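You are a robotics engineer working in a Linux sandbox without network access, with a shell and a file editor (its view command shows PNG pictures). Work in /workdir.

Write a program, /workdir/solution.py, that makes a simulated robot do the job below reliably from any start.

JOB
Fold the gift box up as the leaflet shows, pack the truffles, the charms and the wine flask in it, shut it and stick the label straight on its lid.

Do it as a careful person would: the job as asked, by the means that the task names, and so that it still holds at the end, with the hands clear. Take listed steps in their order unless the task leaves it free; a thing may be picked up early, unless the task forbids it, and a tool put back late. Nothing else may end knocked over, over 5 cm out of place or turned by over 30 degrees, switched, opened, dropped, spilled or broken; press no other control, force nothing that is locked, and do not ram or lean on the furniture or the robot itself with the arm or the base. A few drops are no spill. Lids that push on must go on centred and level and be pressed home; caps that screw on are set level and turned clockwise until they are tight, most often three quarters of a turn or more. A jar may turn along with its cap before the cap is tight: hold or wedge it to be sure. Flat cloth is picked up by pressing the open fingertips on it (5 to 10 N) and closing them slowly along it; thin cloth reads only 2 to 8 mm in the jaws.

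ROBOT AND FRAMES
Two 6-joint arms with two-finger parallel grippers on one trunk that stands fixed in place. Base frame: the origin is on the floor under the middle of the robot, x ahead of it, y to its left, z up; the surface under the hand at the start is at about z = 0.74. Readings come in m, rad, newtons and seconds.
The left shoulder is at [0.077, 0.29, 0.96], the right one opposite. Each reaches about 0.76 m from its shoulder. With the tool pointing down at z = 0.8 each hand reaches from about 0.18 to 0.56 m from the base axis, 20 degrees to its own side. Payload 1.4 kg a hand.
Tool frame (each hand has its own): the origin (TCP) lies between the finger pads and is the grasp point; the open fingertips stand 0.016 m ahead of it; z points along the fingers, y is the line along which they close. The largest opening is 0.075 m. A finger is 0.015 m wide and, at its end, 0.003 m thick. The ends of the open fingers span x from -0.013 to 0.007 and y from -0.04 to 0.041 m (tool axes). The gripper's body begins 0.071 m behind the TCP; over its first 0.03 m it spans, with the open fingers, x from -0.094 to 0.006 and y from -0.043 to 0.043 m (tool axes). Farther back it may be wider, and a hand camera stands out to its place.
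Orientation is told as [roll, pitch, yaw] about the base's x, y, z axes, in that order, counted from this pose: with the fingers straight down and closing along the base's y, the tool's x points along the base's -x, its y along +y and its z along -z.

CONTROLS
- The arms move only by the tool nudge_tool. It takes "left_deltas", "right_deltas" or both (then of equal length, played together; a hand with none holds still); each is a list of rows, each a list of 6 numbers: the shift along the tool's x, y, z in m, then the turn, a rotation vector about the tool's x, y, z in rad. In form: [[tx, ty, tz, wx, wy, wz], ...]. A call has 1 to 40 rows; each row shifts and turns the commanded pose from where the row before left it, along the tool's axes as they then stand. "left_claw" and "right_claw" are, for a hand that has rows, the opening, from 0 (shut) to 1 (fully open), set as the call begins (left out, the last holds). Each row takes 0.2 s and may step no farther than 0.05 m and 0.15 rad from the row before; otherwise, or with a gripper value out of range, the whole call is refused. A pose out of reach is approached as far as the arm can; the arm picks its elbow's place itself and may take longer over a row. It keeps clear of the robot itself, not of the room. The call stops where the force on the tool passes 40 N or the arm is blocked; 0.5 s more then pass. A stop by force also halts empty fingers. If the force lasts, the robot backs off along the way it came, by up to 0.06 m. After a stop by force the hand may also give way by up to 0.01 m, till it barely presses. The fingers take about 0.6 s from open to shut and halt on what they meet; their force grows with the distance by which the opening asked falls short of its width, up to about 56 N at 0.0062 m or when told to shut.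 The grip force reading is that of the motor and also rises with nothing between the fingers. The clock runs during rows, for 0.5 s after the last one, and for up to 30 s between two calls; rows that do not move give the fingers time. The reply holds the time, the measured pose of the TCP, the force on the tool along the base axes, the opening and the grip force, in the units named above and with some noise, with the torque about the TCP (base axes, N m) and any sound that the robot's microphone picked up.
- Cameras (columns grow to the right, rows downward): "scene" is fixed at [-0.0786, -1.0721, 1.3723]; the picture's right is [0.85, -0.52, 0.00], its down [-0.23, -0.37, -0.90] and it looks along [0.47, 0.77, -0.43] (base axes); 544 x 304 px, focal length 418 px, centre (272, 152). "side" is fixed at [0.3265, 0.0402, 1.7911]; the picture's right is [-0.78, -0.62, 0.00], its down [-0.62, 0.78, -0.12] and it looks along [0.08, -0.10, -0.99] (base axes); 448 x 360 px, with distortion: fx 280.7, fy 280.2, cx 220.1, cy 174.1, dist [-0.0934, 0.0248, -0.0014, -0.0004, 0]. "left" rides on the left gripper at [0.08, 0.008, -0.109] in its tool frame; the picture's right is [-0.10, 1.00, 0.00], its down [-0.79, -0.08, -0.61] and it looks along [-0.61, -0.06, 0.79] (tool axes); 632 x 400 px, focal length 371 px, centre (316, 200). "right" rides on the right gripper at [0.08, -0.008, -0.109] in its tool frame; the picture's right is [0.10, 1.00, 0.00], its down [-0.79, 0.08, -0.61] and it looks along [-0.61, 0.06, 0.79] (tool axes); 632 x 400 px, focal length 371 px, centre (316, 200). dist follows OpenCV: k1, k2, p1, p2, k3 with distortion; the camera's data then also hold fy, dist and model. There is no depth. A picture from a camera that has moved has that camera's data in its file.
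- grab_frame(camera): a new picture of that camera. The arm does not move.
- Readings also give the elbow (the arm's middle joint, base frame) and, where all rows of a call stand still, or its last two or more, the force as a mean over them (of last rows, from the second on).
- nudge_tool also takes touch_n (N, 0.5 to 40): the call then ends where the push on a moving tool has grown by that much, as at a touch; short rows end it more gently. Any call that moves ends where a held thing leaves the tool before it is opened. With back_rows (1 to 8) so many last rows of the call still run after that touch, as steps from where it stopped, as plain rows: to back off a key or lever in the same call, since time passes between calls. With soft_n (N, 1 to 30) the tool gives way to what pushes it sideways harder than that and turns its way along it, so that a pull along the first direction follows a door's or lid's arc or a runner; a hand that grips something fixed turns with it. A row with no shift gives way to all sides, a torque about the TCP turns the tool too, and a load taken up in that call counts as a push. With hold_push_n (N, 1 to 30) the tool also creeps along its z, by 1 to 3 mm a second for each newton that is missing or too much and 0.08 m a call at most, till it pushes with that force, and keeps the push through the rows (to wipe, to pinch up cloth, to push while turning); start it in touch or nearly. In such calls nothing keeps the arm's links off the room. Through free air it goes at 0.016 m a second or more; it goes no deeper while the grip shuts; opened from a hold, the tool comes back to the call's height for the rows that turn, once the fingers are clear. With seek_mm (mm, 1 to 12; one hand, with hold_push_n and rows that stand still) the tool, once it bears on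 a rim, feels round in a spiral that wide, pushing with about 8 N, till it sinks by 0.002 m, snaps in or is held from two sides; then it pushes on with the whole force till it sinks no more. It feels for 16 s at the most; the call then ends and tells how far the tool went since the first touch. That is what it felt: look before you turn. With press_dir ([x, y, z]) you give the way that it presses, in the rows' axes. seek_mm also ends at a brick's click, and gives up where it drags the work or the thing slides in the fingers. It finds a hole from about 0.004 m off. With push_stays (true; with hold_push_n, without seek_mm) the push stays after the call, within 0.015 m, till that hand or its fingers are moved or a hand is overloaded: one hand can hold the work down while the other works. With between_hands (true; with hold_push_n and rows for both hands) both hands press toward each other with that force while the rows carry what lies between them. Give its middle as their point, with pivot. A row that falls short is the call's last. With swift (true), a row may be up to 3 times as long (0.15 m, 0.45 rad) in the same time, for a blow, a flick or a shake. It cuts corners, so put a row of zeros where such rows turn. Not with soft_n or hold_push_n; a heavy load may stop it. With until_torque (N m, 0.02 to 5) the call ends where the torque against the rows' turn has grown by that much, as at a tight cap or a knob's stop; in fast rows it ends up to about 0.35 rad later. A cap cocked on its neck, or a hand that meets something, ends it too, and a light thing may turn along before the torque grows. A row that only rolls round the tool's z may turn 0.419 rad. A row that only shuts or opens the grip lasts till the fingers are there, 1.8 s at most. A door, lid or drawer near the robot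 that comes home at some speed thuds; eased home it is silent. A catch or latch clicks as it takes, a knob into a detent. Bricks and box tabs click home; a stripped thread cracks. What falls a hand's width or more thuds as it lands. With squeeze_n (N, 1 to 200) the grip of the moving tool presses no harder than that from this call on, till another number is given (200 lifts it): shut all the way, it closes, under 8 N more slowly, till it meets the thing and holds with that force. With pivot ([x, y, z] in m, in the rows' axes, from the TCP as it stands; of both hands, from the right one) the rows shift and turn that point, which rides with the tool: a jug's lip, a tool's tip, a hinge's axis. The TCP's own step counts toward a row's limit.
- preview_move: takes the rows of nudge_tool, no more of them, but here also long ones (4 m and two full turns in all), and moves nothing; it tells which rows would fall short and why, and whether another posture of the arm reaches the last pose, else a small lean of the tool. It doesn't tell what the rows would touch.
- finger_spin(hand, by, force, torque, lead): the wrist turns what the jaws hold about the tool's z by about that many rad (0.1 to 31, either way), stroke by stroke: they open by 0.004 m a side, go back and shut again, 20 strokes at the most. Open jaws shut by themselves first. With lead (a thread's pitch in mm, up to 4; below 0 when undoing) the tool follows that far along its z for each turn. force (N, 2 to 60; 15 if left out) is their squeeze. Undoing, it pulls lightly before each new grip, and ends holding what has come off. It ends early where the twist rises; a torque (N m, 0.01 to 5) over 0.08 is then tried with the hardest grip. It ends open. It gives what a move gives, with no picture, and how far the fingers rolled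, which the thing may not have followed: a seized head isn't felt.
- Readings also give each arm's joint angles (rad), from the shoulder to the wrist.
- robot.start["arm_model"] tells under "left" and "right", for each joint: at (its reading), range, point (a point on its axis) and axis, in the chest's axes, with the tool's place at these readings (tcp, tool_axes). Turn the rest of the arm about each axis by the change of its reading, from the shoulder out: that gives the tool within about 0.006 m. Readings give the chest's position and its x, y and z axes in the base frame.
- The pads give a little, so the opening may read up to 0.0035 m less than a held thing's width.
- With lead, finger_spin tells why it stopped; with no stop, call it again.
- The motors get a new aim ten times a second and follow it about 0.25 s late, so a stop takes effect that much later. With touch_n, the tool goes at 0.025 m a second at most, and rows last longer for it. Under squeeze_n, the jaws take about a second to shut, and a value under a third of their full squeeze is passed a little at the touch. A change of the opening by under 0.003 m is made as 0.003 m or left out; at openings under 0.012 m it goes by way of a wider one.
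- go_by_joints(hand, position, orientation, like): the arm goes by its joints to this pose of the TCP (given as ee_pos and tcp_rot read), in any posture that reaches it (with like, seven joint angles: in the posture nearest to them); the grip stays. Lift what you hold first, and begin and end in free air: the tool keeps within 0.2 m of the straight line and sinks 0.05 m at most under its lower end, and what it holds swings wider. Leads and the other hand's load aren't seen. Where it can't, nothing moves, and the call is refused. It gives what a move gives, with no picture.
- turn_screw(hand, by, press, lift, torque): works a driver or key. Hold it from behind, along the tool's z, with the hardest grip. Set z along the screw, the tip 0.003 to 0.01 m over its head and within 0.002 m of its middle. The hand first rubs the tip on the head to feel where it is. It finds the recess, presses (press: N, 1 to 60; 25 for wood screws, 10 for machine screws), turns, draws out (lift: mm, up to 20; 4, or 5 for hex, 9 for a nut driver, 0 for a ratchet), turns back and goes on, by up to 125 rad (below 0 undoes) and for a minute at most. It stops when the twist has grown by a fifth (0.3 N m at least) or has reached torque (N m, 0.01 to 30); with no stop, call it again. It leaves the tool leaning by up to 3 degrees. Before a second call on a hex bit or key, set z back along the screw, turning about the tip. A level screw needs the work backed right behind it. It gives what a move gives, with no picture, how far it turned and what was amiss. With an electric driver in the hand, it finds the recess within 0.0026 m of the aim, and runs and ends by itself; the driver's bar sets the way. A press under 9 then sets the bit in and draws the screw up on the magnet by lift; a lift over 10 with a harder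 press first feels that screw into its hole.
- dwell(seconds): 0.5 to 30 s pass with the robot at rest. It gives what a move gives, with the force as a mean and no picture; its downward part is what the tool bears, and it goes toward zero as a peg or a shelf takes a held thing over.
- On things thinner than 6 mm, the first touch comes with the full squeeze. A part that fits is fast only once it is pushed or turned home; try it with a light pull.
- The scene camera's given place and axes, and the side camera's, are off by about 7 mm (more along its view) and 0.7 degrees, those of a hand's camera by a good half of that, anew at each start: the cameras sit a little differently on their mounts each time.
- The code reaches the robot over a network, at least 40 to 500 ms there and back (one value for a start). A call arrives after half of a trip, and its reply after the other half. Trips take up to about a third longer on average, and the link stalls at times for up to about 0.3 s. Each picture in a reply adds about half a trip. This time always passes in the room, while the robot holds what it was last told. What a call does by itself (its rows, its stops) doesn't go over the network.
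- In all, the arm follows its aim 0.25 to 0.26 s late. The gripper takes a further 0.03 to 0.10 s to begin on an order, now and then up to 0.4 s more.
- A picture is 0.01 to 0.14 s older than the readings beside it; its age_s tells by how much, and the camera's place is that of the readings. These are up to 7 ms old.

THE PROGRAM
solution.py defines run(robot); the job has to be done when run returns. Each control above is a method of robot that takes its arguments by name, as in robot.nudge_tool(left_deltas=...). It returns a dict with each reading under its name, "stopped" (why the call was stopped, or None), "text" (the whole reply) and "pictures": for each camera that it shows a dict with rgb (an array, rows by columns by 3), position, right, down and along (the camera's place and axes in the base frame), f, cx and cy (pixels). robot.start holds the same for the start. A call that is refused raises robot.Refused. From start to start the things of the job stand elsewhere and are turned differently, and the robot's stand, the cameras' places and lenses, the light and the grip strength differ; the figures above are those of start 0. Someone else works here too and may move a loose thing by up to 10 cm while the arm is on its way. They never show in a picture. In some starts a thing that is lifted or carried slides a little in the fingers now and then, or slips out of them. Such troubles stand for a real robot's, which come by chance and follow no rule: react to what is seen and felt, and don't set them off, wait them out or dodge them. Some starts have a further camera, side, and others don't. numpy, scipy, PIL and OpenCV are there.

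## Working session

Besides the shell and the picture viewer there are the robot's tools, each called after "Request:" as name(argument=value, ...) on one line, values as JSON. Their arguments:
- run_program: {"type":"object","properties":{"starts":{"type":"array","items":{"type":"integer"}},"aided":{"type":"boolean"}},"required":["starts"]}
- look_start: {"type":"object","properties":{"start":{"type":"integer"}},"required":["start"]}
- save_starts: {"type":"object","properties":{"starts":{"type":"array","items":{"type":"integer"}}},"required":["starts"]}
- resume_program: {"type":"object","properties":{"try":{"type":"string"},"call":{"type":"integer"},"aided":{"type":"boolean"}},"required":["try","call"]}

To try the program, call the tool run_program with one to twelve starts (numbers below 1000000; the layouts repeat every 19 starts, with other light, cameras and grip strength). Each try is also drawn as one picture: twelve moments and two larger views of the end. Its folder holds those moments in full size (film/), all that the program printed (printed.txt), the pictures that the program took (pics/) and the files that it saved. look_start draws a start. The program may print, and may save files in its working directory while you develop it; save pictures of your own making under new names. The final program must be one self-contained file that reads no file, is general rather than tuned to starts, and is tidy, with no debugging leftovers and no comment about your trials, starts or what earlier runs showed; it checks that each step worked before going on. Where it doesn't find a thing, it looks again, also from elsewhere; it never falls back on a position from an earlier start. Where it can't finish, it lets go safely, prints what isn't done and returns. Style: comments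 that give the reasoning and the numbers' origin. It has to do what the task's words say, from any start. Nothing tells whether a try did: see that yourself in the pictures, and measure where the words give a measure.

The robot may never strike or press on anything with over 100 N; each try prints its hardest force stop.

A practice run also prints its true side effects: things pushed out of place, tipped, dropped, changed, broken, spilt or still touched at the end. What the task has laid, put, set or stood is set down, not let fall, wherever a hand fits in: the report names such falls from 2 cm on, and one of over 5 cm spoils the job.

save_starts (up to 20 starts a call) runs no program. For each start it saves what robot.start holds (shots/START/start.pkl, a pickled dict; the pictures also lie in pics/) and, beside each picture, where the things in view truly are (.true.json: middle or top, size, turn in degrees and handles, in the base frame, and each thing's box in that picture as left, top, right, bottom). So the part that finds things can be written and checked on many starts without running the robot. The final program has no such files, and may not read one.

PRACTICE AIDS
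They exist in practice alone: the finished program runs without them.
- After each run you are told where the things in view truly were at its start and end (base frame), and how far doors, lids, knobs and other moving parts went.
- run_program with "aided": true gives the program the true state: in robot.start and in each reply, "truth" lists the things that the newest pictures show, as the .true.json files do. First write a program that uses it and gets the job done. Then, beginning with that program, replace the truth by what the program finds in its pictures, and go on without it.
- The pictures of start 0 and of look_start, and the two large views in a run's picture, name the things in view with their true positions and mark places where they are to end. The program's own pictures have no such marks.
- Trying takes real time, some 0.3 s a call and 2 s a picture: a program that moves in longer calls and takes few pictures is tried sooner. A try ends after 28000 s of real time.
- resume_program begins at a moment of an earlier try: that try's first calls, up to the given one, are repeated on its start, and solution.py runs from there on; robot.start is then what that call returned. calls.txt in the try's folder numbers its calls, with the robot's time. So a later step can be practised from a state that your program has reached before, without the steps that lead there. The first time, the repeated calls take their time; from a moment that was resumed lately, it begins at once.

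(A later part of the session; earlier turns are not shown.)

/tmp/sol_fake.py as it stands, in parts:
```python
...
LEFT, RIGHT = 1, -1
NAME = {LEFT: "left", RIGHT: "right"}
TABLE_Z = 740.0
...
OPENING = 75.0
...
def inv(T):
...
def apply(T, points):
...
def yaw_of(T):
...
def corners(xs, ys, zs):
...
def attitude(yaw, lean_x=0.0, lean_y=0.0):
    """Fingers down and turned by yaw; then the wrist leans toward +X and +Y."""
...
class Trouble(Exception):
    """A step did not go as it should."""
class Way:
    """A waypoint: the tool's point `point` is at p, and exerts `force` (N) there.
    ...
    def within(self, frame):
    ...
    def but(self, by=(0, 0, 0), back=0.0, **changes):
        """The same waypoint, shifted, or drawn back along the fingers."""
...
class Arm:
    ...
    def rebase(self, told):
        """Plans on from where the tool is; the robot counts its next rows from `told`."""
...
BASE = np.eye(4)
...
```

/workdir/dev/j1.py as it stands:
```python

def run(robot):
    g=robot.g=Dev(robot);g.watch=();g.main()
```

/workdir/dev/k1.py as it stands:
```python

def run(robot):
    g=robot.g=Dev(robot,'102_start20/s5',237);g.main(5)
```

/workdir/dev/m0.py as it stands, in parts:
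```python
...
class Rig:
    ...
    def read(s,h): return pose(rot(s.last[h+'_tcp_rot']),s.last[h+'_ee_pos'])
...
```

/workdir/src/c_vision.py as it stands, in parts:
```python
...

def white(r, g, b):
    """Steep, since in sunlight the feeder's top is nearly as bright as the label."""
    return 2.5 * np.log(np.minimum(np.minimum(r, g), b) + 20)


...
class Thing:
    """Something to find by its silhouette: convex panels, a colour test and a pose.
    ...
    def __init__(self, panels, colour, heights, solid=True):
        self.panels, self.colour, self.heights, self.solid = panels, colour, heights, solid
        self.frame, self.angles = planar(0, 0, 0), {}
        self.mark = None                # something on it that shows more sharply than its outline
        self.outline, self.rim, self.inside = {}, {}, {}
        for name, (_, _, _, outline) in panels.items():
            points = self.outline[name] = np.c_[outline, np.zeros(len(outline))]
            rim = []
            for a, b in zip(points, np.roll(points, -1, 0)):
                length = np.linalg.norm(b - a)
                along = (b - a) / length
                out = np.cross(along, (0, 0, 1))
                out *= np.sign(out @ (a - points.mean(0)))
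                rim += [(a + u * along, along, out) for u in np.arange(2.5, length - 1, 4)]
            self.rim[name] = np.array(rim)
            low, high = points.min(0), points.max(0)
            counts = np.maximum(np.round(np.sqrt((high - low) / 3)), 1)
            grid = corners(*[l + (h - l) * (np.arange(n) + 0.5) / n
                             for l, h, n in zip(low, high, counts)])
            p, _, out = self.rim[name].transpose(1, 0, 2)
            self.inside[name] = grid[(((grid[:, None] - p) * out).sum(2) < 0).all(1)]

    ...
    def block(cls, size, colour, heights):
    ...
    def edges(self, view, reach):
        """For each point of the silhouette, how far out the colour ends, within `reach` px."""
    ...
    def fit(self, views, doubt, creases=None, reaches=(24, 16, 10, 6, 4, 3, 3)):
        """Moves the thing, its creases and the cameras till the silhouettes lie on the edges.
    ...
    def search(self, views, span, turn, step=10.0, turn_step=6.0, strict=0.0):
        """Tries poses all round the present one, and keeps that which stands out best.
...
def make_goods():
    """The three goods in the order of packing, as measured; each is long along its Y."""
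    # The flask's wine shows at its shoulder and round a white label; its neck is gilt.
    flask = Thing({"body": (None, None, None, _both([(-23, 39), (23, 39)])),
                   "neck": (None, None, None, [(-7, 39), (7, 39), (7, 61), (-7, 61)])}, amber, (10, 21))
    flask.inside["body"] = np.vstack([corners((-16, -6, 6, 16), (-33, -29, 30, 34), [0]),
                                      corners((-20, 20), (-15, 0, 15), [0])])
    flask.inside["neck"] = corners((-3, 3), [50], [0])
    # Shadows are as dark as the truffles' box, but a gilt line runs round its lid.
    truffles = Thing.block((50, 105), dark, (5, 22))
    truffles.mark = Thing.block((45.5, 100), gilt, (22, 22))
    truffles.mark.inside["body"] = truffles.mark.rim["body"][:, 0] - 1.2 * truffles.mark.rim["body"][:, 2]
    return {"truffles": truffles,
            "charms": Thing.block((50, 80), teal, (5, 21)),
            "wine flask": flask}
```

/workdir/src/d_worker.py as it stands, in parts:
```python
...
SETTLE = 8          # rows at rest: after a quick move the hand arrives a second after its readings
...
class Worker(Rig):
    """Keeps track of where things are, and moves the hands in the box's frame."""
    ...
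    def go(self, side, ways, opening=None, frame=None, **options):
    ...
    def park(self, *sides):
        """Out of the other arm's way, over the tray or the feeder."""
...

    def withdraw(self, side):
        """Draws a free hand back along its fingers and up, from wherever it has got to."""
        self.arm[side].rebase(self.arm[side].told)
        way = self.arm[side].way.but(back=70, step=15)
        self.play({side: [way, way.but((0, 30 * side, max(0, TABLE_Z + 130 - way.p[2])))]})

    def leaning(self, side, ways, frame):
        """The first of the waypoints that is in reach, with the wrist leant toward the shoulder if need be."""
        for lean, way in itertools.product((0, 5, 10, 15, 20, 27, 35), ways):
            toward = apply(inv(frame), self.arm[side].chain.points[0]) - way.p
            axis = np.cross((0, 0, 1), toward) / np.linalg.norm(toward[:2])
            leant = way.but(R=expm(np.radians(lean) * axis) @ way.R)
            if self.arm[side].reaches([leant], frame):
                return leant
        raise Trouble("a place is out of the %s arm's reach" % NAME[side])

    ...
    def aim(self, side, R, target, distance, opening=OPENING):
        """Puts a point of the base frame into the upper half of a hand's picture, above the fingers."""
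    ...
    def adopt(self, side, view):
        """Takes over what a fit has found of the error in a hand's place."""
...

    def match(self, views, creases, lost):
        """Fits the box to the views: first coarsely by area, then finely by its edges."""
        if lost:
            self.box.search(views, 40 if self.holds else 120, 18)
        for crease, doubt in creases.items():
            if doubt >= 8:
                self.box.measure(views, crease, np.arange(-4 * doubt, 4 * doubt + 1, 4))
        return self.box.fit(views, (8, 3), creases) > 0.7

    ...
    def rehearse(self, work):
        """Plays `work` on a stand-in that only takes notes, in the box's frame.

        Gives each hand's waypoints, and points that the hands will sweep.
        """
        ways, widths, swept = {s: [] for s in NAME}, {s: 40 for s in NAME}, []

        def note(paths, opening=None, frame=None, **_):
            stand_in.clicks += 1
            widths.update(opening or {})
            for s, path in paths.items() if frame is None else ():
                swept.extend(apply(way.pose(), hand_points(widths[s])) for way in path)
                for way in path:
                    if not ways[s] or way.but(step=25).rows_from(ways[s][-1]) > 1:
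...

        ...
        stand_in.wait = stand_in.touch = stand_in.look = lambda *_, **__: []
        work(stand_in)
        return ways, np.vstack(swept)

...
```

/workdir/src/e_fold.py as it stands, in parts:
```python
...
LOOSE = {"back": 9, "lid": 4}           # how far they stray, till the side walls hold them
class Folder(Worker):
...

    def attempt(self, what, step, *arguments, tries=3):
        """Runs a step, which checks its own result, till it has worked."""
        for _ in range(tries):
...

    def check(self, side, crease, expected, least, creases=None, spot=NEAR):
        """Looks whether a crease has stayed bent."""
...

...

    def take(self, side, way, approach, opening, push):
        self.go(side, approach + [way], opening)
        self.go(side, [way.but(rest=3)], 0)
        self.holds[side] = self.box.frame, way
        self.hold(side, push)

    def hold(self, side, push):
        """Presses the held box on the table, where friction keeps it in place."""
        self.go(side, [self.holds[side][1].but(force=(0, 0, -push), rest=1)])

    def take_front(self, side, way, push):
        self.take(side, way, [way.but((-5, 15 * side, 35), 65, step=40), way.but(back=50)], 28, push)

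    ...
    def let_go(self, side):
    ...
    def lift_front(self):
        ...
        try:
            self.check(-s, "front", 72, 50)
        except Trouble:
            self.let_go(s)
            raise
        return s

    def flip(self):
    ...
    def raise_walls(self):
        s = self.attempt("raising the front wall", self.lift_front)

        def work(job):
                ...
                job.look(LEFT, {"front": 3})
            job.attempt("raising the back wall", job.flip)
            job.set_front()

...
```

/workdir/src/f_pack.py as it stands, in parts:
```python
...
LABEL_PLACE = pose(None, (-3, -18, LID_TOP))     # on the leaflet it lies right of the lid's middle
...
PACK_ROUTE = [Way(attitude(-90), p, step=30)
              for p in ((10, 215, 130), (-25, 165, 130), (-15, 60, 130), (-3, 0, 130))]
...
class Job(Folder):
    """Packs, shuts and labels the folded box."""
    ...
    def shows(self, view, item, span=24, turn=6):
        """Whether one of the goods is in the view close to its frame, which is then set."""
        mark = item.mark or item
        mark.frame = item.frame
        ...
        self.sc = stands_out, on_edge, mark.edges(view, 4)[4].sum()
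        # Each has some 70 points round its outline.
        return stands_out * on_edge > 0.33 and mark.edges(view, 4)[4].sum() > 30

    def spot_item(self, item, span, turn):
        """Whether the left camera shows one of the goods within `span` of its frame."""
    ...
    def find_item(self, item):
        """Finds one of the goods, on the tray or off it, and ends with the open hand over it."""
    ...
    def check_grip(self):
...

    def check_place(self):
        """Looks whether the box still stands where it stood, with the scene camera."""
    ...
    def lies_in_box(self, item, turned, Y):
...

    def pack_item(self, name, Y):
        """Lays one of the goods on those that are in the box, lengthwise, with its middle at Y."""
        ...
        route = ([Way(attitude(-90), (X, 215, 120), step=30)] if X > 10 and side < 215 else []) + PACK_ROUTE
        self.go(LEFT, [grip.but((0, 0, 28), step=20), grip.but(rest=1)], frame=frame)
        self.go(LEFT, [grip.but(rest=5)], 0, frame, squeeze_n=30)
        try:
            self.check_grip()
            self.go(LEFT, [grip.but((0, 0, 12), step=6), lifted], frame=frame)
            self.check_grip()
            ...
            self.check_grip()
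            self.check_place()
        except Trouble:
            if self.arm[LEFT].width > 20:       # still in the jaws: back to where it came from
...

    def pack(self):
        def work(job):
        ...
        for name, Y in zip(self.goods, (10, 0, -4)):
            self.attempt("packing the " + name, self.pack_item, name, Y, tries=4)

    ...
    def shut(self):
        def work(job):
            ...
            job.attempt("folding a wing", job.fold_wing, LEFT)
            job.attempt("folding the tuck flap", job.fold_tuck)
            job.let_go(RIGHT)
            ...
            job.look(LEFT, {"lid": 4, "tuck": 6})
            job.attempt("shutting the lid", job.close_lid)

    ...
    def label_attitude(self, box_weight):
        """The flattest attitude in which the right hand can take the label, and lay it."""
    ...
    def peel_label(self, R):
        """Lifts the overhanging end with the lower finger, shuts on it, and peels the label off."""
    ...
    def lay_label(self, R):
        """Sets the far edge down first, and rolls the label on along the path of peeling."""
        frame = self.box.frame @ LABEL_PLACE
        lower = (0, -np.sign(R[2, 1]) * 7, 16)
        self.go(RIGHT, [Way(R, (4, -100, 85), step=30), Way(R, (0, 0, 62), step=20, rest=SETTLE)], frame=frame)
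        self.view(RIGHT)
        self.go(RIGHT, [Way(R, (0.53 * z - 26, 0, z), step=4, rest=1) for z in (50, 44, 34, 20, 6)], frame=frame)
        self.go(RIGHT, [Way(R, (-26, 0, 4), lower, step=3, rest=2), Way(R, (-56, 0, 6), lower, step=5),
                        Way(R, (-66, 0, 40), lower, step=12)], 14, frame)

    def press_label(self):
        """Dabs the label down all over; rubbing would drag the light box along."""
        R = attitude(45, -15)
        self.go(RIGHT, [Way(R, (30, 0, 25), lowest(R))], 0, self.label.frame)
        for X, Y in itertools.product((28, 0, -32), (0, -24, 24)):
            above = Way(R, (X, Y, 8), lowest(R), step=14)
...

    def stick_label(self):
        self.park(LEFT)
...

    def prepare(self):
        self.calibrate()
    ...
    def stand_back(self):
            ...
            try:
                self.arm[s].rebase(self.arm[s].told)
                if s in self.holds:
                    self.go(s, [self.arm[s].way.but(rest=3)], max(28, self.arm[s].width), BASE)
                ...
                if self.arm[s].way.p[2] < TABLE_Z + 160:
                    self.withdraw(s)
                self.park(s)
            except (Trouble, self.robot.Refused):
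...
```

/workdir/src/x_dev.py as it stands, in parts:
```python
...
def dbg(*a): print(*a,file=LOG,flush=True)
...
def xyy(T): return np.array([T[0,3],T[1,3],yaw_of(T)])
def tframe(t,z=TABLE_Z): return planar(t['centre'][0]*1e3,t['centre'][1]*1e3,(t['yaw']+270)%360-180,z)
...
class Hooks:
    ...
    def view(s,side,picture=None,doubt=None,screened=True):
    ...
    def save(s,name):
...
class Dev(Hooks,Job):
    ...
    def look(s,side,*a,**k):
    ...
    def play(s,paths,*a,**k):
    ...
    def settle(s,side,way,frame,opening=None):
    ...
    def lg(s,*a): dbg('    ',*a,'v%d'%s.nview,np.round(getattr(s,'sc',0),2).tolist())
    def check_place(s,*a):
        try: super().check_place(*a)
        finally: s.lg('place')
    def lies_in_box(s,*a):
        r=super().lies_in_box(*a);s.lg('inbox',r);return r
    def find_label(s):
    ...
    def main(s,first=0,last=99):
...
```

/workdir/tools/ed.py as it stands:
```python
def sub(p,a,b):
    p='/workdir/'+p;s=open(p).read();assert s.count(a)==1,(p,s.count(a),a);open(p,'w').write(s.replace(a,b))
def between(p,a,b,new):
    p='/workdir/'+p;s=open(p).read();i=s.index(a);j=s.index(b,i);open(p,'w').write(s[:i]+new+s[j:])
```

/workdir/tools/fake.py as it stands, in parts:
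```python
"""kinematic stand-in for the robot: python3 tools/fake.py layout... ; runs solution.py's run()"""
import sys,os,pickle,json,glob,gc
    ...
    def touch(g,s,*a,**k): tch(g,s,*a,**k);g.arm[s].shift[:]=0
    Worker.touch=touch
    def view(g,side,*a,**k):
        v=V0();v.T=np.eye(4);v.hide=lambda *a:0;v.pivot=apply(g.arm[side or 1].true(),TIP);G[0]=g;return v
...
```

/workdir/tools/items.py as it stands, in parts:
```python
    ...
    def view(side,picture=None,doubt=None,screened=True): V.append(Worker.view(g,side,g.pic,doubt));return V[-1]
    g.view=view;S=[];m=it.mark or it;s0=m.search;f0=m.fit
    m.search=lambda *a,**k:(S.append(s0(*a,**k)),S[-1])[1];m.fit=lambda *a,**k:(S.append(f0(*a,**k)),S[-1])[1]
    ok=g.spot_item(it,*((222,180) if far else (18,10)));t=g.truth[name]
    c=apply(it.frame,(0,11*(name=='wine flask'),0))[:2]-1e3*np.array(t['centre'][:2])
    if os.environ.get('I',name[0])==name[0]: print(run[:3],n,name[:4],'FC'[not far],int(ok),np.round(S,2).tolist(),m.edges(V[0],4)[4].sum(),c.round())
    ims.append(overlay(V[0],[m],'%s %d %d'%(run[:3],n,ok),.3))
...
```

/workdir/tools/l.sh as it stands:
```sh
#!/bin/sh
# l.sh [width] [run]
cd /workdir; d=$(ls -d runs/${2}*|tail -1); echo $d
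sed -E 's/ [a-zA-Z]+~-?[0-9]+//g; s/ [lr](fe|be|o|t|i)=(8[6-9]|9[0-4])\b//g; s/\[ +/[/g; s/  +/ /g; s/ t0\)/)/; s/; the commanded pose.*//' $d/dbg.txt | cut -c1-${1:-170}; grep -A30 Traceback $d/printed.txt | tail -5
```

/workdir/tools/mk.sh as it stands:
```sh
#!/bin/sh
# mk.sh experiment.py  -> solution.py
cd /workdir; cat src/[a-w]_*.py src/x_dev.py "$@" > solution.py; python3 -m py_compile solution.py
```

View /workdir/v/a.png

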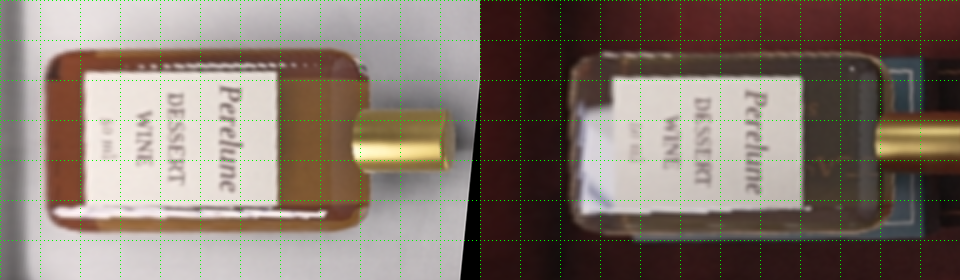

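```bash
cd /workdir && PYTHONPATH=tools python3 - <<'E'
from ed import *
sub('src/c_vision.py','''def white(r, g, b):''','''def paper(r, g, b):
    """The flask's label is three or four times as bright in blue as the wine round it."""
    return 0.8 * np.log(b + 20)


def white(r, g, b):''')
sub('src/c_vision.py','''    flask.inside["neck"] = corners((-3, 3), [50], [0])
''','''    flask.inside["neck"] = corners((-3, 3), [50], [0])
    flask.mark = Thing({"body": (None, None, None, [(-17, -29), (17, -29), (17, 19.5), (-17, 19.5)])}, paper, (21, 21))
''')
sub('src/f_pack.py','''        # Each has some 70 points round its outline.
        return stands_out * on_edge > 0.33 and mark.edges(view, 4)[4].sum() > 30''','''        return stands_out * on_edge > 0.33 and mark.edges(view, 4)[4].sum() > 0.45 * len(mark.rim["body"])''')
E
I=w python3 tools/items.py 095 097 101 103 2>&1 | tail -40
```

```text
095 70 wine C 0 [0.0, 0.0] 0 [-346.0 -407.0]
095 71 wine C 0 [0.0, 0.0] 0 [-57.0  11.0]
095 72 wine C 0 [0.04, 0.0] 0 [ -77.0 -122.0]
095 73 wine C 1 [0.68, 1.0] 40 [-5.0 34.0]
095 74 wine C 1 [0.61, 0.94] 30 [-8.0 40.0]
095 75 wine C 0 [0.0, 0.0] 0 [-22.0  -3.0]
095 77 wine C 0 [0.39, 0.4] 0 [-14.0  27.0]
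095 78 wine C 0 [0.0, 0.0] 0 [-57.0  11.0]
095 79 wine C 0 [0.03, 0.0] 0 [ -58.0 -120.0]
095 80 wine C 1 [0.7, 1.0] 40 [-4.0 33.0]
095 81 wine C 1 [0.6, 0.97] 30 [-8.0 40.0]
095 82 wine C 0 [0.0, 0.0] 0 [-27.0  23.0]
095 84 wine C 0 [0.25, 0.11] 0 [ 3.0 63.0]
095 85 wine C 0 [0.0, 0.0] 0 [-57.0  11.0]
095 86 wine C 0 [0.1, 0.0] 0 [ -81.0 -281.0]
095 87 wine C 1 [0.71, 1.0] 40 [-5.0 33.0]
095 88 wine C 1 [0.58, 0.97] 29 [-8.0 39.0]
095 89 wine C 0 [0.0, 0.0] 0 [-22.0  -3.0]
095 91 wine C 0 [0.35, 0.35] 0 [-14.0  30.0]
095 92 wine C 0 [0.0, 0.0] 0 [-57.0  11.0]
095 93 wine C 0 [0.02, 0.0] 0 [-96.0 -35.0]
095 94 wine C 0 [0.3, 0.47] 0 [-28.0  53.0]
095 95 wine C 1 [0.58, 0.93] 28 [-8.0 40.0]
Traceback (most recent call last):
  File "/workdir/tools/items.py", line 6, in <module>
    n=int(f[-7:-4]);g=load(run,n)
                      ~~~~^^^^^^^
  File "/workdir/tools/off.py", line 6, in load
    d=undump(glob.glob(f'/workdir/runs/{run}*')[0]+'/view%03d.pkl'%n,globals());C=globals().get('Job',Worker)
  File "<string>", line 1960, in undump
FileNotFoundError: [Errno 2] No such file or directory: '/workdir/runs/097_start20/view050.pkl'
```

```bash
cd /workdir && I=w python3 tools/items.py 097_start21 101 103 2>&1 | tail -32 | cut -c1-70; tools/mk.sh dev/k1.py
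```

```text
097 71 wine F 0 [0.45, 0.28, 0.46, 0.55, 0.22, 0.06, 0.06, 0.0] 0 [  6
097 72 wine F 1 [0.64, 0.8] 32 [-2.0 19.0]
097 73 wine C 1 [0.76, 1.0] 40 [1.0 3.0]
097 74 wine C 1 [0.74, 0.8] 37 [-1.0  1.0]
101 81 wine F 1 [0.54, 0.65] 26 [-3.0 13.0]
101 82 wine C 1 [0.85, 1.0] 40 [-0.0 -0.0]
101 83 wine C 1 [0.92, 1.0] 40 [-1.0 -1.0]
103 74 wine F 1 [0.53, 0.68] 27 [-3.0 14.0]
103 75 wine C 1 [0.91, 1.0] 40 [-1.0 -0.0]
103 76 wine C 1 [0.92, 1.0] 40 [-3.0 -0.0]
103 78 wine C 0 [0.0, 0.0] 0 [-47.0 -41.0]
103 81 wine F 0 [0.08, 0.0, 0.09, 0.0, 0.11, 0.05, 0.06, 0.0] 0 [193.0
103 82 wine F 0 [0.1, 0.0, 0.08, 0.0, 0.1, 0.3, 0.05, 0.04] 0 [-138.0 
103 83 wine F 0 [0.05, 0.0, 0.07, 0.0, 0.05, 0.0, 0.06, 0.0] 0 [234.0 
103 84 wine F 0 [0.08, 0.0, 0.02, 0.0, 0.06, 0.0, 0.12, 0.0] 0 [ 51.0 
103 85 wine F 0 [0.14, 0.0, 0.13, 0.0, 0.05, 0.0, 0.03, 0.0] 0 [255.0 
103 88 wine F 0 [0.1, 0.0, 0.1, 0.0, 0.13, 0.07, 0.08, 0.0] 0 [206.0 1
103 89 wine F 0 [0.07, 0.0, 0.09, 0.0, 0.07, 0.0, 0.12, 0.0] 0 [-138.0
103 90 wine F 0 [0.05, 0.0, 0.12, 0.0, 0.06, 0.0, 0.06, 0.0] 0 [193.0 
103 91 wine F 0 [0.08, 0.0, 0.02, 0.0, 0.09, 0.0, 0.0, 0.0] 0 [-98.0  
103 92 wine F 0 [0.27, 0.31, 0.1, 0.0, 0.14, 0.0, 0.12, 0.14] 0 [292.0
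103 95 wine F 0 [0.08, 0.0, 0.08, 0.0, 0.07, 0.0, 0.24, 0.0] 0 [-86.0 
103 96 wine F 0 [0.08, 0.0, 0.09, 0.0, 0.07, 0.12, 0.02, 0.0] 0 [-152.
103 97 wine F 0 [0.05, 0.0, 0.08, 0.0, 0.06, 0.0, 0.03, 0.0] 0 [238.0 
103 98 wine F 0 [0.07, 0.0, 0.06, 0.0, 0.08, 0.0, 0.06, 0.0] 0 [192.0 
103 99 wine F 0 [0.07, 0.0, 0.19, 0.14, 0.1, 0.0, 0.16, 0.11] 0 [284.0
```

```bash
cd /workdir && PYTHONPATH=tools python3 - <<'E'
from ed import *
sub('src/c_vision.py','''        self.mark = None                # something on it that shows more sharply than its outline
''','''        self.marks = [self]             # what it is known by, seen from near
''')
sub('src/c_vision.py','''    flask.mark = Thing({"body": (None, None, None, [(-17, -29), (17, -29), (17, 19.5), (-17, 19.5)])}, paper, (21, 21))
''','''    label = [(-17, -29), (17, -29), (17, 19.5), (-17, 19.5)]
    flask.marks.insert(0, Thing({"body": (None, None, None, label)}, paper, (21, 21)))
''')
between('src/c_vision.py','    truffles.mark = Thing','    return {"truffles"','''    line = Thing.block((45.5, 100), gilt, (22, 22))
    line.inside["body"] = line.rim["body"][:, 0] - 1.2 * line.rim["body"][:, 2]
    truffles.marks = [line]
''')
between('src/f_pack.py','        mark = item.mark or item','    def spot_item','''        for mark in item.marks:
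            mark.frame = item.frame
            stands_out = mark.search([view], span, turn, 2, 2)
            on_edge = mark.fit([view], (8, 6), reaches=(6, 4, 3))
            self.sc = stands_out, on_edge, mark.edges(view, 4)[4].sum()
            if stands_out * on_edge > 0.33 and mark.edges(view, 4)[4].sum() > 0.45 * len(mark.rim["body"]):
                item.frame = mark.frame
                return True
        return False

''')
sub('tools/items.py',"g.view=view;S=[];m=it.mark or it;s0=m.search;f0=m.fit\n    m.search=lambda *a,**k:(S.append(s0(*a,**k)),S[-1])[1];m.fit=lambda *a,**k:(S.append(f0(*a,**k)),S[-1])[1]","g.view=view;m=it.marks[0]")
sub('tools/items.py',"np.round(S,2).tolist(),m.edges(V[0],4)[4].sum()","np.round(g.sc,2).tolist()")
E
I=w python3 tools/items.py 097_start21 101 2>&1 | tail -32 | cut -c1-70;I=w python3 tools/items.py 103 2>&1 | grep -c "F 1"; cat > dev/k1.py <<'E'

def run(robot):
    g=robot.g=Dev(robot,'103_start20/c282',282);g.goods=make_goods()
    g.attempt('f',g.pack_item,'wine flask',-4);g.save('s6');g.main(6)
E
tools/mk.sh dev/k1.py
```

```text
097 71 wine F 0 [0.12, 0.22, 6.0] [-181.0   83.0]
097 72 wine F 1 [0.64, 0.8, 32.0] [-2.0 19.0]
097 73 wine C 1 [0.76, 1.0, 40.0] [1.0 3.0]
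097 74 wine C 1 [0.74, 0.8, 37.0] [-1.0  1.0]
101 81 wine F 1 [0.54, 0.65, 26.0] [-3.0 13.0]
101 82 wine C 1 [0.85, 1.0, 40.0] [-0.0 -0.0]
101 83 wine C 1 [0.92, 1.0, 40.0] [-1.0 -1.0]
1
```

Request:
resume_program(try="103_start20", call=282, aided=true)

```text
start 20: the program ran to its end; ended at 873 s after 113 calls; force stops 0; side effects: none; picture: runs/104_start20/film.png
truly, at the start (base frame, m): gift box middle [0.324, -0.036, 0.741], turned -121.0 degrees; truffles middle [0.369, 0.286, 0.753], turned -81.0 degrees; gift box inside top [0.328, -0.038, 0.743], turned -121.0 degrees; charms middle [0.285, 0.274, 0.753], turned -81.0 degrees; wine flask middle [0.453, 0.299, 0.755], turned 9.0 degrees; label middle [0.338, -0.446, 0.815], turned -64.0 degrees; gift box left front ear middle [0.306, 0.11, 0.741], turned to -0.0 degrees (shut 90.0, open 0.0); gift box left outer wall middle [0.391, 0.075, 0.741], turned to -0.0 degrees (shut 90.0, open 0.0); gift box left wall top middle [0.411, 0.108, 0.741], turned to 0.0 degrees (shut 90.0, open 0.0); gift box left inner wall middle [0.431, 0.141, 0.741], turned to 0.0 degrees (shut 90.0, open 0.0); gift box front wall middle [0.246, 0.012, 0.741], turned to 0.0 degrees (shut 90.0, open 0.0); gift tray middle [0.369, 0.286, 0.746], turned -81.0 degrees; gift box right front ear middle [0.187, -0.087, 0.741], turned to -0.0 degrees (shut 90.0, open 0.0); gift box right outer wall middle [0.258, -0.146, 0.741], turned to -0.0 degrees (shut 90.0, open 0.0); gift box right wall top middle [0.238, -0.179, 0.741], turned to 0.0 degrees (shut 90.0, open 0.0); gift box left back ear middle [0.462, 0.016, 0.741], turned to 0.0 degrees (shut 90.0, open 0.0)
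truly, at the end (base frame, m): gift box middle [0.349, -0.022, 0.741], turned -73.0 degrees; truffles middle [0.347, -0.013, 0.751], turned -73.0 degrees; charms middle [0.351, -0.022, 0.768], turned -73.0 degrees; wine flask middle [0.349, -0.019, 0.786], turned 15.0 degrees; label middle [0.357, -0.04, 0.812], turned -74.0 degrees; gift tray middle [0.369, 0.286, 0.746], turned -81.0 degrees; label feeder middle [0.377, -0.427, 0.777], turned -64.0 degrees; gift box right wall top middle [0.375, -0.108, 0.812], turned to 92.7 degrees (shut 90.0, open 0.0); gift box right front ear middle [0.344, -0.117, 0.776], turned to 89.5 degrees (shut 90.0, open 0.0); gift box right outer wall middle [0.376, -0.111, 0.777], turned to 89.6 degrees (shut 90.0, open 0.0); gift box right inner wall middle [0.374, -0.104, 0.777], turned to 86.7 degrees (shut 90.0, open 0.0); gift box right lid wing middle [0.374, -0.1, 0.784], turned to 89.2 degrees (shut 90.0, open 0.0); gift box left wall top middle [0.323, 0.065, 0.812], turned to 91.1 degrees (shut 90.0, open 0.0); gift box left outer wall middle [0.322, 0.068, 0.777], turned to 89.6 degrees (shut 90.0, open 0.0); gift box left inner wall middle [0.324, 0.061, 0.777], turned to 88.3 degrees (shut 90.0, open 0.0); gift box left lid wing middle [0.327, 0.058, 0.784], turned to 89.2 degrees (shut 90.0, open 0.0)
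truly, parts that move: gift box left front ear turns from 90 (shut) to 0 (open) degrees: -0 at the start, -0 to 89.5 on the way, 89.5 at the end; gift box left outer wall turns from 90 (shut) to 0 (open) degrees: -0 at the start, -0 to 90 on the way, 89.6 at the end; gift box left wall top turns from 90 (shut) to 0 (open) degrees: 0 at the start, 0 to 94.7 on the way, 91.1 at the end; gift box left inner wall turns from 90 (shut) to 0 (open) degrees: 0 at the start, 0 to 88.3 on the way, 88.3 at the end; gift box front wall turns from 90 (shut) to 0 (open) degrees: 0 at the start, 0 to 89.8 on the way, 89.4 at the end; gift box right front ear turns from 90 (shut) to 0 (open) degrees: -0 at the start, -0 to 89.5 on the way, 89.5 at the end; gift box right outer wall turns from 90 (shut) to 0 (open) degrees: -0 at the start, -0 to 89.6 on the way, 89.6 at the end; gift box right wall top turns from 90 (shut) to 0 (open) degrees: 0 at the start, 0 to 93.4 on the way, 92.7 at the end
```

```bash
cd /workdir && tools/l.sh 130 104 | grep -v settle | head -40; I=w python3 tools/items.py 103 2>&1 | grep "F 1"
```

```text
runs/104_start20
 look L v72 q1.00 e(-3.7 -0.4 y-0.7) li+3 rt-3 ri+4 sh [-1.6 2.1 -0.6]
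 item v76 flask e(1.0 -10.5 y-0.5)
 place v77 [1.0, 1.54]
 inbox True v78 [0.84, 0.75, 31.0]
643 c282 pack_item wine flask | B=89 F=90 box(375 -6 y34)
SAVED s6 call 302 t=643
 look L v79 q1.00 e(-3.9 -0.6 y-0.7) li+3 rt-3 ri+4 sh [-2.0 1.6 -0.5]
670 c309 carry L | B=89 F=90 box(354 -21 y17)
 look R v81 q0.96 e(-4.4 1.7 y-0.3) lt-3 rt-3 ri+4 sh [-2.2 -0.2 -0.7]
 look R v83 q0.92 e(-4.0 1.3 y-0.8) lt-3 li+3 rt-3 ri+4 L+3 sh [0.1 -0.3 1.7]
698 c314 fold_wing R | b=89 box(353 -21 y17)
 look L v85 q0.86 e(-5.1 -1.9 y0.9) rt-3 ri+4 rw+25 L+4 sh [-2.8 1.0 0.9]
 look L v87 q0.85 e(-5.1 -2.5 y1.1) rt-3 ri+4 rw+25 sh [-2.1 1.0 3.1]
739 c330 fold_wing L | b=88 box(353 -21 y16)
 look L v89 q0.85 e(-4.8 -2.3 y0.7) rt-3 ri+4 rw+25 lw+7 sh [-2.1 0.9 2.9]
756 c337 fold_tuck | box(353 -21 y16)
 look L v91 q0.99 e(-3.1 -1.7 y0.0) rt-3 ri+4 rw+25 lw+7 T+16 sh [-0.4 1.4 2.9]
 look L v93 q1.00 e(-3.8 -0.6 y-0.1) rt-3 ri+4 L-4 sh [-0.2 1.9 2.4]
788 c352 close_lid | box(349 -22 y17)
SAVED s7 call 361 t=788
 look R v95 q1.00 e(-3.6 0.5 y-0.2) rt-3 ri+4 sh [-0.9 -0.2 1.5]
 label v98 label e(-6.8 -3.7 y-0.2) sh [-0.2 0.5 -2.1]
822 c368 peel_label | box(349 -22 y17)
837 c375 lay_label | B=91 F=89 L=88 T=92 lw=89 rw=89 box(349 -22 y17)
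865 c379 press_label | B=91 F=89 L=91 T=88 lw=89 rw=89 box(349 -22 y17)
SAVED s8 call 392 t=868
END lw=89 rw=89 box(349 -22 y17) ('truffles', [0.347, -0.013, 0.751], -73.0, 0) ('charms', [0.351, -0.022, 0.768], -73.0, 0) ('win
103 74 wine F 1 [0.53, 0.68, 27.0] [-3.0 14.0]
```

```bash
cd /workdir && PYTHONPATH=tools python3 - <<'E'
from ed import *
D,E_,F='src/d_worker.py','src/e_fold.py','src/f_pack.py'
between(D,'    def withdraw(self','    def leaning(self','''    def pinches(self, side):
        """Whether there is card between the shut jaws: one layer reads 2 mm, a rolled wall 9."""
        return 1 < self.arm[side].width < 14

    def withdraw(self, side):
        """Draws a hand back along its fingers and up, from wherever it has got to."""
        arm = self.arm[side]
        arm.rebase(arm.told)
        if self.pinches(side):
            self.play({side: [arm.way.but(rest=3)]}, {side: 28})
        self.holds.pop(side, None)
        if arm.way.p[2] < TABLE_Z + 160:
            way = arm.way.but(back=70, step=15)
            self.play({side: [way, way.but((0, 30 * side, max(0, TABLE_Z + 130 - way.p[2])))]})

''')
sub(D,'''    def match(self, views''','''    def has_moved(self, views):
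        """Whether the views fail to show the box where it stood."""
        seen = copy.copy(self.box)
        on_edge = seen.fit(views, (8, 3), reaches=(8, 6, 4, 3, 3))
        return on_edge < 0.6 or np.linalg.norm((seen.frame - self.box.frame)[:3, 3]) > 12

    def match(self, views''')
sub(D,'''        work(stand_in)''','''        stand_in.pinches = lambda _: True
        work(stand_in)''')
between(E_,'    def attempt(self','    def check(self','''    def attempt(self, what, side, step, *arguments, tries=3):
        """Runs a step, which checks its own result, till it has worked.

        In between, the hand on `side` looks where the box has got to, unless that is None.
        """
        holding = set(self.holds)
        for _ in range(tries):
            try:
                return step(*arguments)
            except Trouble as trouble:
                why = trouble
            for s in NAME:
                if s in holding and s in self.holds:
                    self.hold(s, 8)
                else:
                    self.withdraw(s)
            if side:
                self.look(side, LOOSE)
        raise Trouble("%s: %s" % (what, why))

''')
between(E_,'    def take(self','    def hold(self','''    def take(self, side, way, approach, opening, push):
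        def grip():
            self.go(side, approach + [way], opening)
            self.go(side, [way.but(rest=3)], 0)
            if not self.pinches(side):
                raise Trouble("the jaws have missed it")

        self.attempt("taking hold of the box", side, grip)
        self.holds[side] = self.box.frame, way
        self.hold(side, push)

''')
sub(E_,'''        try:
            self.check(-s, "front", 72, 50)
        except Trouble:
            self.let_go(s)
            raise
        return s''','''        if not self.pinches(s):
            raise Trouble("the jaws have missed it")
        self.check(-s, "front", 72, 50)
        return s''')
import re
t=open(E_).read()
t=t.replace('self.attempt("raising the front wall", self','self.attempt("raising the front wall", None, self').replace('job.attempt("raising the back wall", job','job.attempt("raising the back wall", LEFT, job')
t=re.sub(r'job\.attempt\(("[^"]+"), (job\.\w+), (LEFT|RIGHT)',r'job.attempt(\1, \3, \2, \3',t)
open(E_,'w').write(t)
t=open(F).read()
t=re.sub(r'job\.attempt\(("[^"]+"), (job\.\w+), (LEFT|RIGHT)',r'job.attempt(\1, \3, \2, \3',t)
t=t.replace('"folding the tuck flap", job','"folding the tuck flap", LEFT, job').replace('"shutting the lid", job','"shutting the lid", LEFT, job').replace('"packing the " + name, self','"packing the " + name, None, self')
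open(F,'w').write(t)
between(F,'    def check_place(self','    def lies_in_box','')
sub(F,'''            self.check_place()
''','''            if self.has_moved([self.view(None)]):
                raise Trouble("the box has been moved")
''')
sub(F,'''frame=frame)
        self.view(RIGHT, screened=False)

''','''frame=frame)
        if self.label.fit([self.view(RIGHT, screened=False)], (3, 2), reaches=(6, 4, 3)) > 0.6:
            raise Trouble("it has stayed on the feeder")

''')
sub(F,'''        frame = self.box.frame @ LABEL_PLACE
        lower = (0, -np.sign(R[2, 1]) * 7, 16)
        self.go(RIGHT, [Way(R, (4, -100, 85), step=30), Way(R, (0, 0, 62), step=20, rest=SETTLE)], frame=frame)
        self.view(RIGHT)
''','''        lower = (0, -np.sign(R[2, 1]) * 7, 16)
        self.go(RIGHT, [Way(R, (4, -100, 85), step=30).within(LABEL_PLACE)])
        for _ in range(4):
            frame = self.box.frame @ LABEL_PLACE
            self.settle(RIGHT, Way(R, (0, 0, 62), step=20), frame)
            views = [self.view(RIGHT), self.view(None)]
            if not self.has_moved(views):
                break
            self.match(views, {}, True)
        else:
            raise Trouble("the box isn't seen")
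''')
between(F,'    def stick_label(self','    def prepare(self','''    def label_on_lid(self):
        """Finds the label on the lid; gives its pose against the place where it belongs."""
        for distance in (220, 280):
            self.label.frame = self.box.frame @ LABEL_PLACE
            self.aim(RIGHT, attitude(45), self.label.frame[:3, 3], distance)
            views = [self.view(RIGHT), self.view(None)]
            if self.match(views, {}, distance > 220):
                self.adopt(RIGHT, views[0])
                views[0].doubt = (0.5, 0.1)
                place = self.label.frame = self.box.frame @ LABEL_PLACE
                self.label.search(views[:1], 30, 21, 3, 3)
                if self.label.fit(views[:1], (6, 4), reaches=(10, 6, 4, 3, 3)) > 0.5:
                    return inv(place) @ self.label.frame
        raise Trouble("it isn't seen on the lid")

    def fetch_label(self):
        self.find_label()
        R = self.label_attitude(1)
        self.peel_label(R)
        return R

    def stick_label(self):
        self.park(LEFT)
        self.look(RIGHT)
        self.lay_label(self.attempt("taking the label", None, self.fetch_label))
        self.label_on_lid()
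        self.press_label()
        off = self.label_on_lid()
        if abs(yaw_of(off)) > 6 or np.linalg.norm(off[:2, 3]) > 15:
            raise Trouble("it lies %.0f mm and %.0f degrees off" % (np.linalg.norm(off[:2, 3]), yaw_of(off)))

''')
between(F,'''                self.arm[s].rebase(self.arm[s].told)
                if s in self.holds''','                self.park(s)','''                self.withdraw(s)
''')
X='src/x_dev.py'
between(X,'    def check_place(s','    def lies_in_box','''    def has_moved(s,views):
        b=copy.copy(s.box);q=b.fit([copy.copy(v) for v in views],(8,3),reaches=(8,6,4,3,3));r=super().has_moved(views)
        if r or q<.85: dbg('    moved',r,'v%d %.2f'%(s.nview,q),(xyy(b.frame)-xyy(s.box.frame)).round())
        return r
    def label_on_lid(s):
        r=super().label_on_lid();t=s.truth.get('label');dbg('    onlid v%d'%s.nview,xyy(r),'true',xyy(inv(tframe(s.truth['gift box']))@tframe(t)) if t else '');return r
''')
sub('tools/fake.py',"    Worker.touch=touch\n","    Worker.touch=touch;Worker.pinches=lambda g,h:g.arm[h].width<14\n    pl=Job.peel_label\n    def peel(g,R):\n        try: pl(g,R)\n        except Trouble as t:\n            if 'stayed' not in str(t): raise\n    Job.peel_label=peel;lo=Job.label_on_lid\n    def lol(g):\n        g.stage='x';r=lo(g);g.stage='';return r\n    Job.label_on_lid=lol\n")
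E
grep -n "attempt(" src/*.py | cut -c1-140; tools/mk.sh dev/j1.py && time python3 tools/fake.py 1; tail -5 /tmp/fake/dbg.txt | cut -c1-150
```

```text
src/e_fold.py:37:    def attempt(self, what, side, step, *arguments, tries=3):
src/e_fold.py:74:        self.attempt("taking hold of the box", side, grip)
src/e_fold.py:431:        s = self.attempt("raising the front wall", None, self.lift_front)
src/e_fold.py:442:            job.attempt("raising the back wall", LEFT, job.flip)
src/e_fold.py:452:            job.attempt("folding an ear", LEFT, job.fold_back_ear, LEFT, 138)
src/e_fold.py:453:            job.attempt("folding an ear", LEFT, job.fold_front_ear, LEFT)
src/e_fold.py:454:            job.attempt("raising the left wall", LEFT, job.raise_flap, LEFT)
src/e_fold.py:475:            job.attempt("folding an ear", RIGHT, job.fold_back_ear, RIGHT, 146)
src/e_fold.py:476:            job.attempt("folding an ear", RIGHT, job.fold_front_ear, RIGHT)
src/e_fold.py:477:            job.attempt("raising the right wall", RIGHT, job.raise_flap, RIGHT)
src/f_pack.py:153:            self.attempt("packing the " + name, None, self.pack_item, name, Y, tries=4)
src/f_pack.py:227:            job.attempt("folding a wing", RIGHT, job.fold_wing, RIGHT)
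src/f_pack.py:232:            job.attempt("folding a wing", LEFT, job.fold_wing, LEFT)
src/f_pack.py:233:            job.attempt("folding the tuck flap", LEFT, job.fold_tuck)
src/f_pack.py:237:            job.attempt("shutting the lid", LEFT, job.close_lid)
src/f_pack.py:350:        self.lay_label(self.attempt("taking the label", None, self.fetch_label))
1 t=735 329,-52,1 332,-94,-2 330,1,0 330,50,0 360,-15,27 350,-16,16 ([0.0, 0.0], 52, 12, -1) 
     reachR-8@fold_win:1762
    onlid v0 [ 0.0  0.0 -0.0] true [ 223.2 -344.2   57.0]
726 c265 press_label  |  box(324 -36 y-31 t0)
    onlid v0 [ 0.0  0.0 -0.0] true [ 223.2 -344.2   57.0]
SAVED s8 call 277 t=729
END  box(324 -36 y-31 t0) ('truffles', [0.369, 0.286, 0.753], -81.0, 0) ('charms', [0.285, 0.274, 0.753], -81.0, 0) ('wine flask', [0.453, 0.299, 0.75
real	0m39.981s
user	0m40.076s
sys	0m0.060s
```

```bash
cd /workdir && PYTHONPATH=tools python3 - <<'E'
from ed import *
F='src/f_pack.py'
between(F,'    def pack_item(self','    def pack(self','''    def put_back(self, route, frame, grip):
        """Takes the hand back along the route, and what it may still hold to where that lay."""
        way = self.arm[LEFT].way
        self.go(LEFT, [way.but((0, 0, max(0, TABLE_Z + 110 - way.p[2])), step=15)], frame=BASE)
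        behind = [w for w in route[::-1] if w.p[1] > apply(inv(self.box.frame), way.p)[1]]
        if behind:
            self.go(LEFT, behind)
        if self.arm[LEFT].width > 20:
            lifted, low = grip.but((0, 0, 95), step=25), grip.but((0, 0, 3), step=5)
            self.go(LEFT, [lifted, grip.but((0, 0, 30), step=20), low], frame=frame)
            self.go(LEFT, [low.but(rest=3), lifted], OPENING, frame)
        self.go(LEFT, route[:-3] + route[-3:-2], OPENING, squeeze_n=200)

    def pack_item(self, name, Y):
        """Lays one of the goods on those that are in the box, lengthwise, with its middle at Y."""
        item = self.goods[name]
        self.look(LEFT, {"lid": 3})
        frame, grip = self.find_item(item)
        turned = yaw_of(inv(frame) @ item.frame)
        X, side, _ = apply(inv(self.box.frame), frame[:3, 3])
        route = ([Way(attitude(-90), (X, 215, 120), step=30)] if X > 10 and side < 215 else []) + PACK_ROUTE
        laid = Way(attitude(-90), (0, Y, self.stack + 2), step=4)
        above = laid.but((-4, 0, 98 - self.stack), step=25)
        self.go(LEFT, [grip.but((0, 0, 28), step=20), grip.but(rest=1)], frame=frame)
        self.go(LEFT, [grip.but(rest=5)], 0, frame, squeeze_n=30)
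        try:
            self.check_grip()
            self.go(LEFT, [grip.but((0, 0, 12), step=6), grip.but((0, 0, 95), step=25)], frame=frame)
            self.check_grip()
            self.go(LEFT, route[:-3] + [route[-3].but(rest=3)])
            self.check_grip()
            if self.has_moved([self.view(None)]):
                raise Trouble("the box has been moved")
            self.go(LEFT, [route[-2], above.but(rest=3)])
            if self.arm[LEFT].width > 20:       # else it has slipped out, maybe into the box
                self.go(LEFT, [laid.but((0, 0, 10), step=20), laid.but(force=(0, 0, -3), rest=1)])
                self.go(LEFT, [laid.but(rest=3), above.but((4, 0, 0), step=20)], 57, squeeze_n=200)
        except Trouble:
            self.put_back(route, frame, grip)
            raise
        inside = self.lies_in_box(item, turned, Y)
        self.go(LEFT, route[-2:-4:-1], squeeze_n=200)
        if not inside:
            raise Trouble("it isn't in the box")
        self.stack += item.heights[1] - 4

''')
E
tools/mk.sh dev/j1.py && python3 tools/fake.py 5
```

```text
5 t=713 319,-61,1 333,-104,1 329,-1,0 337,49,1 359,-34,27 339,-50,14 ([0.0, 0.0], 52, 12, -1) 
     arms-1@lift_fro:1287 reachR-9@fold_win:1771
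```

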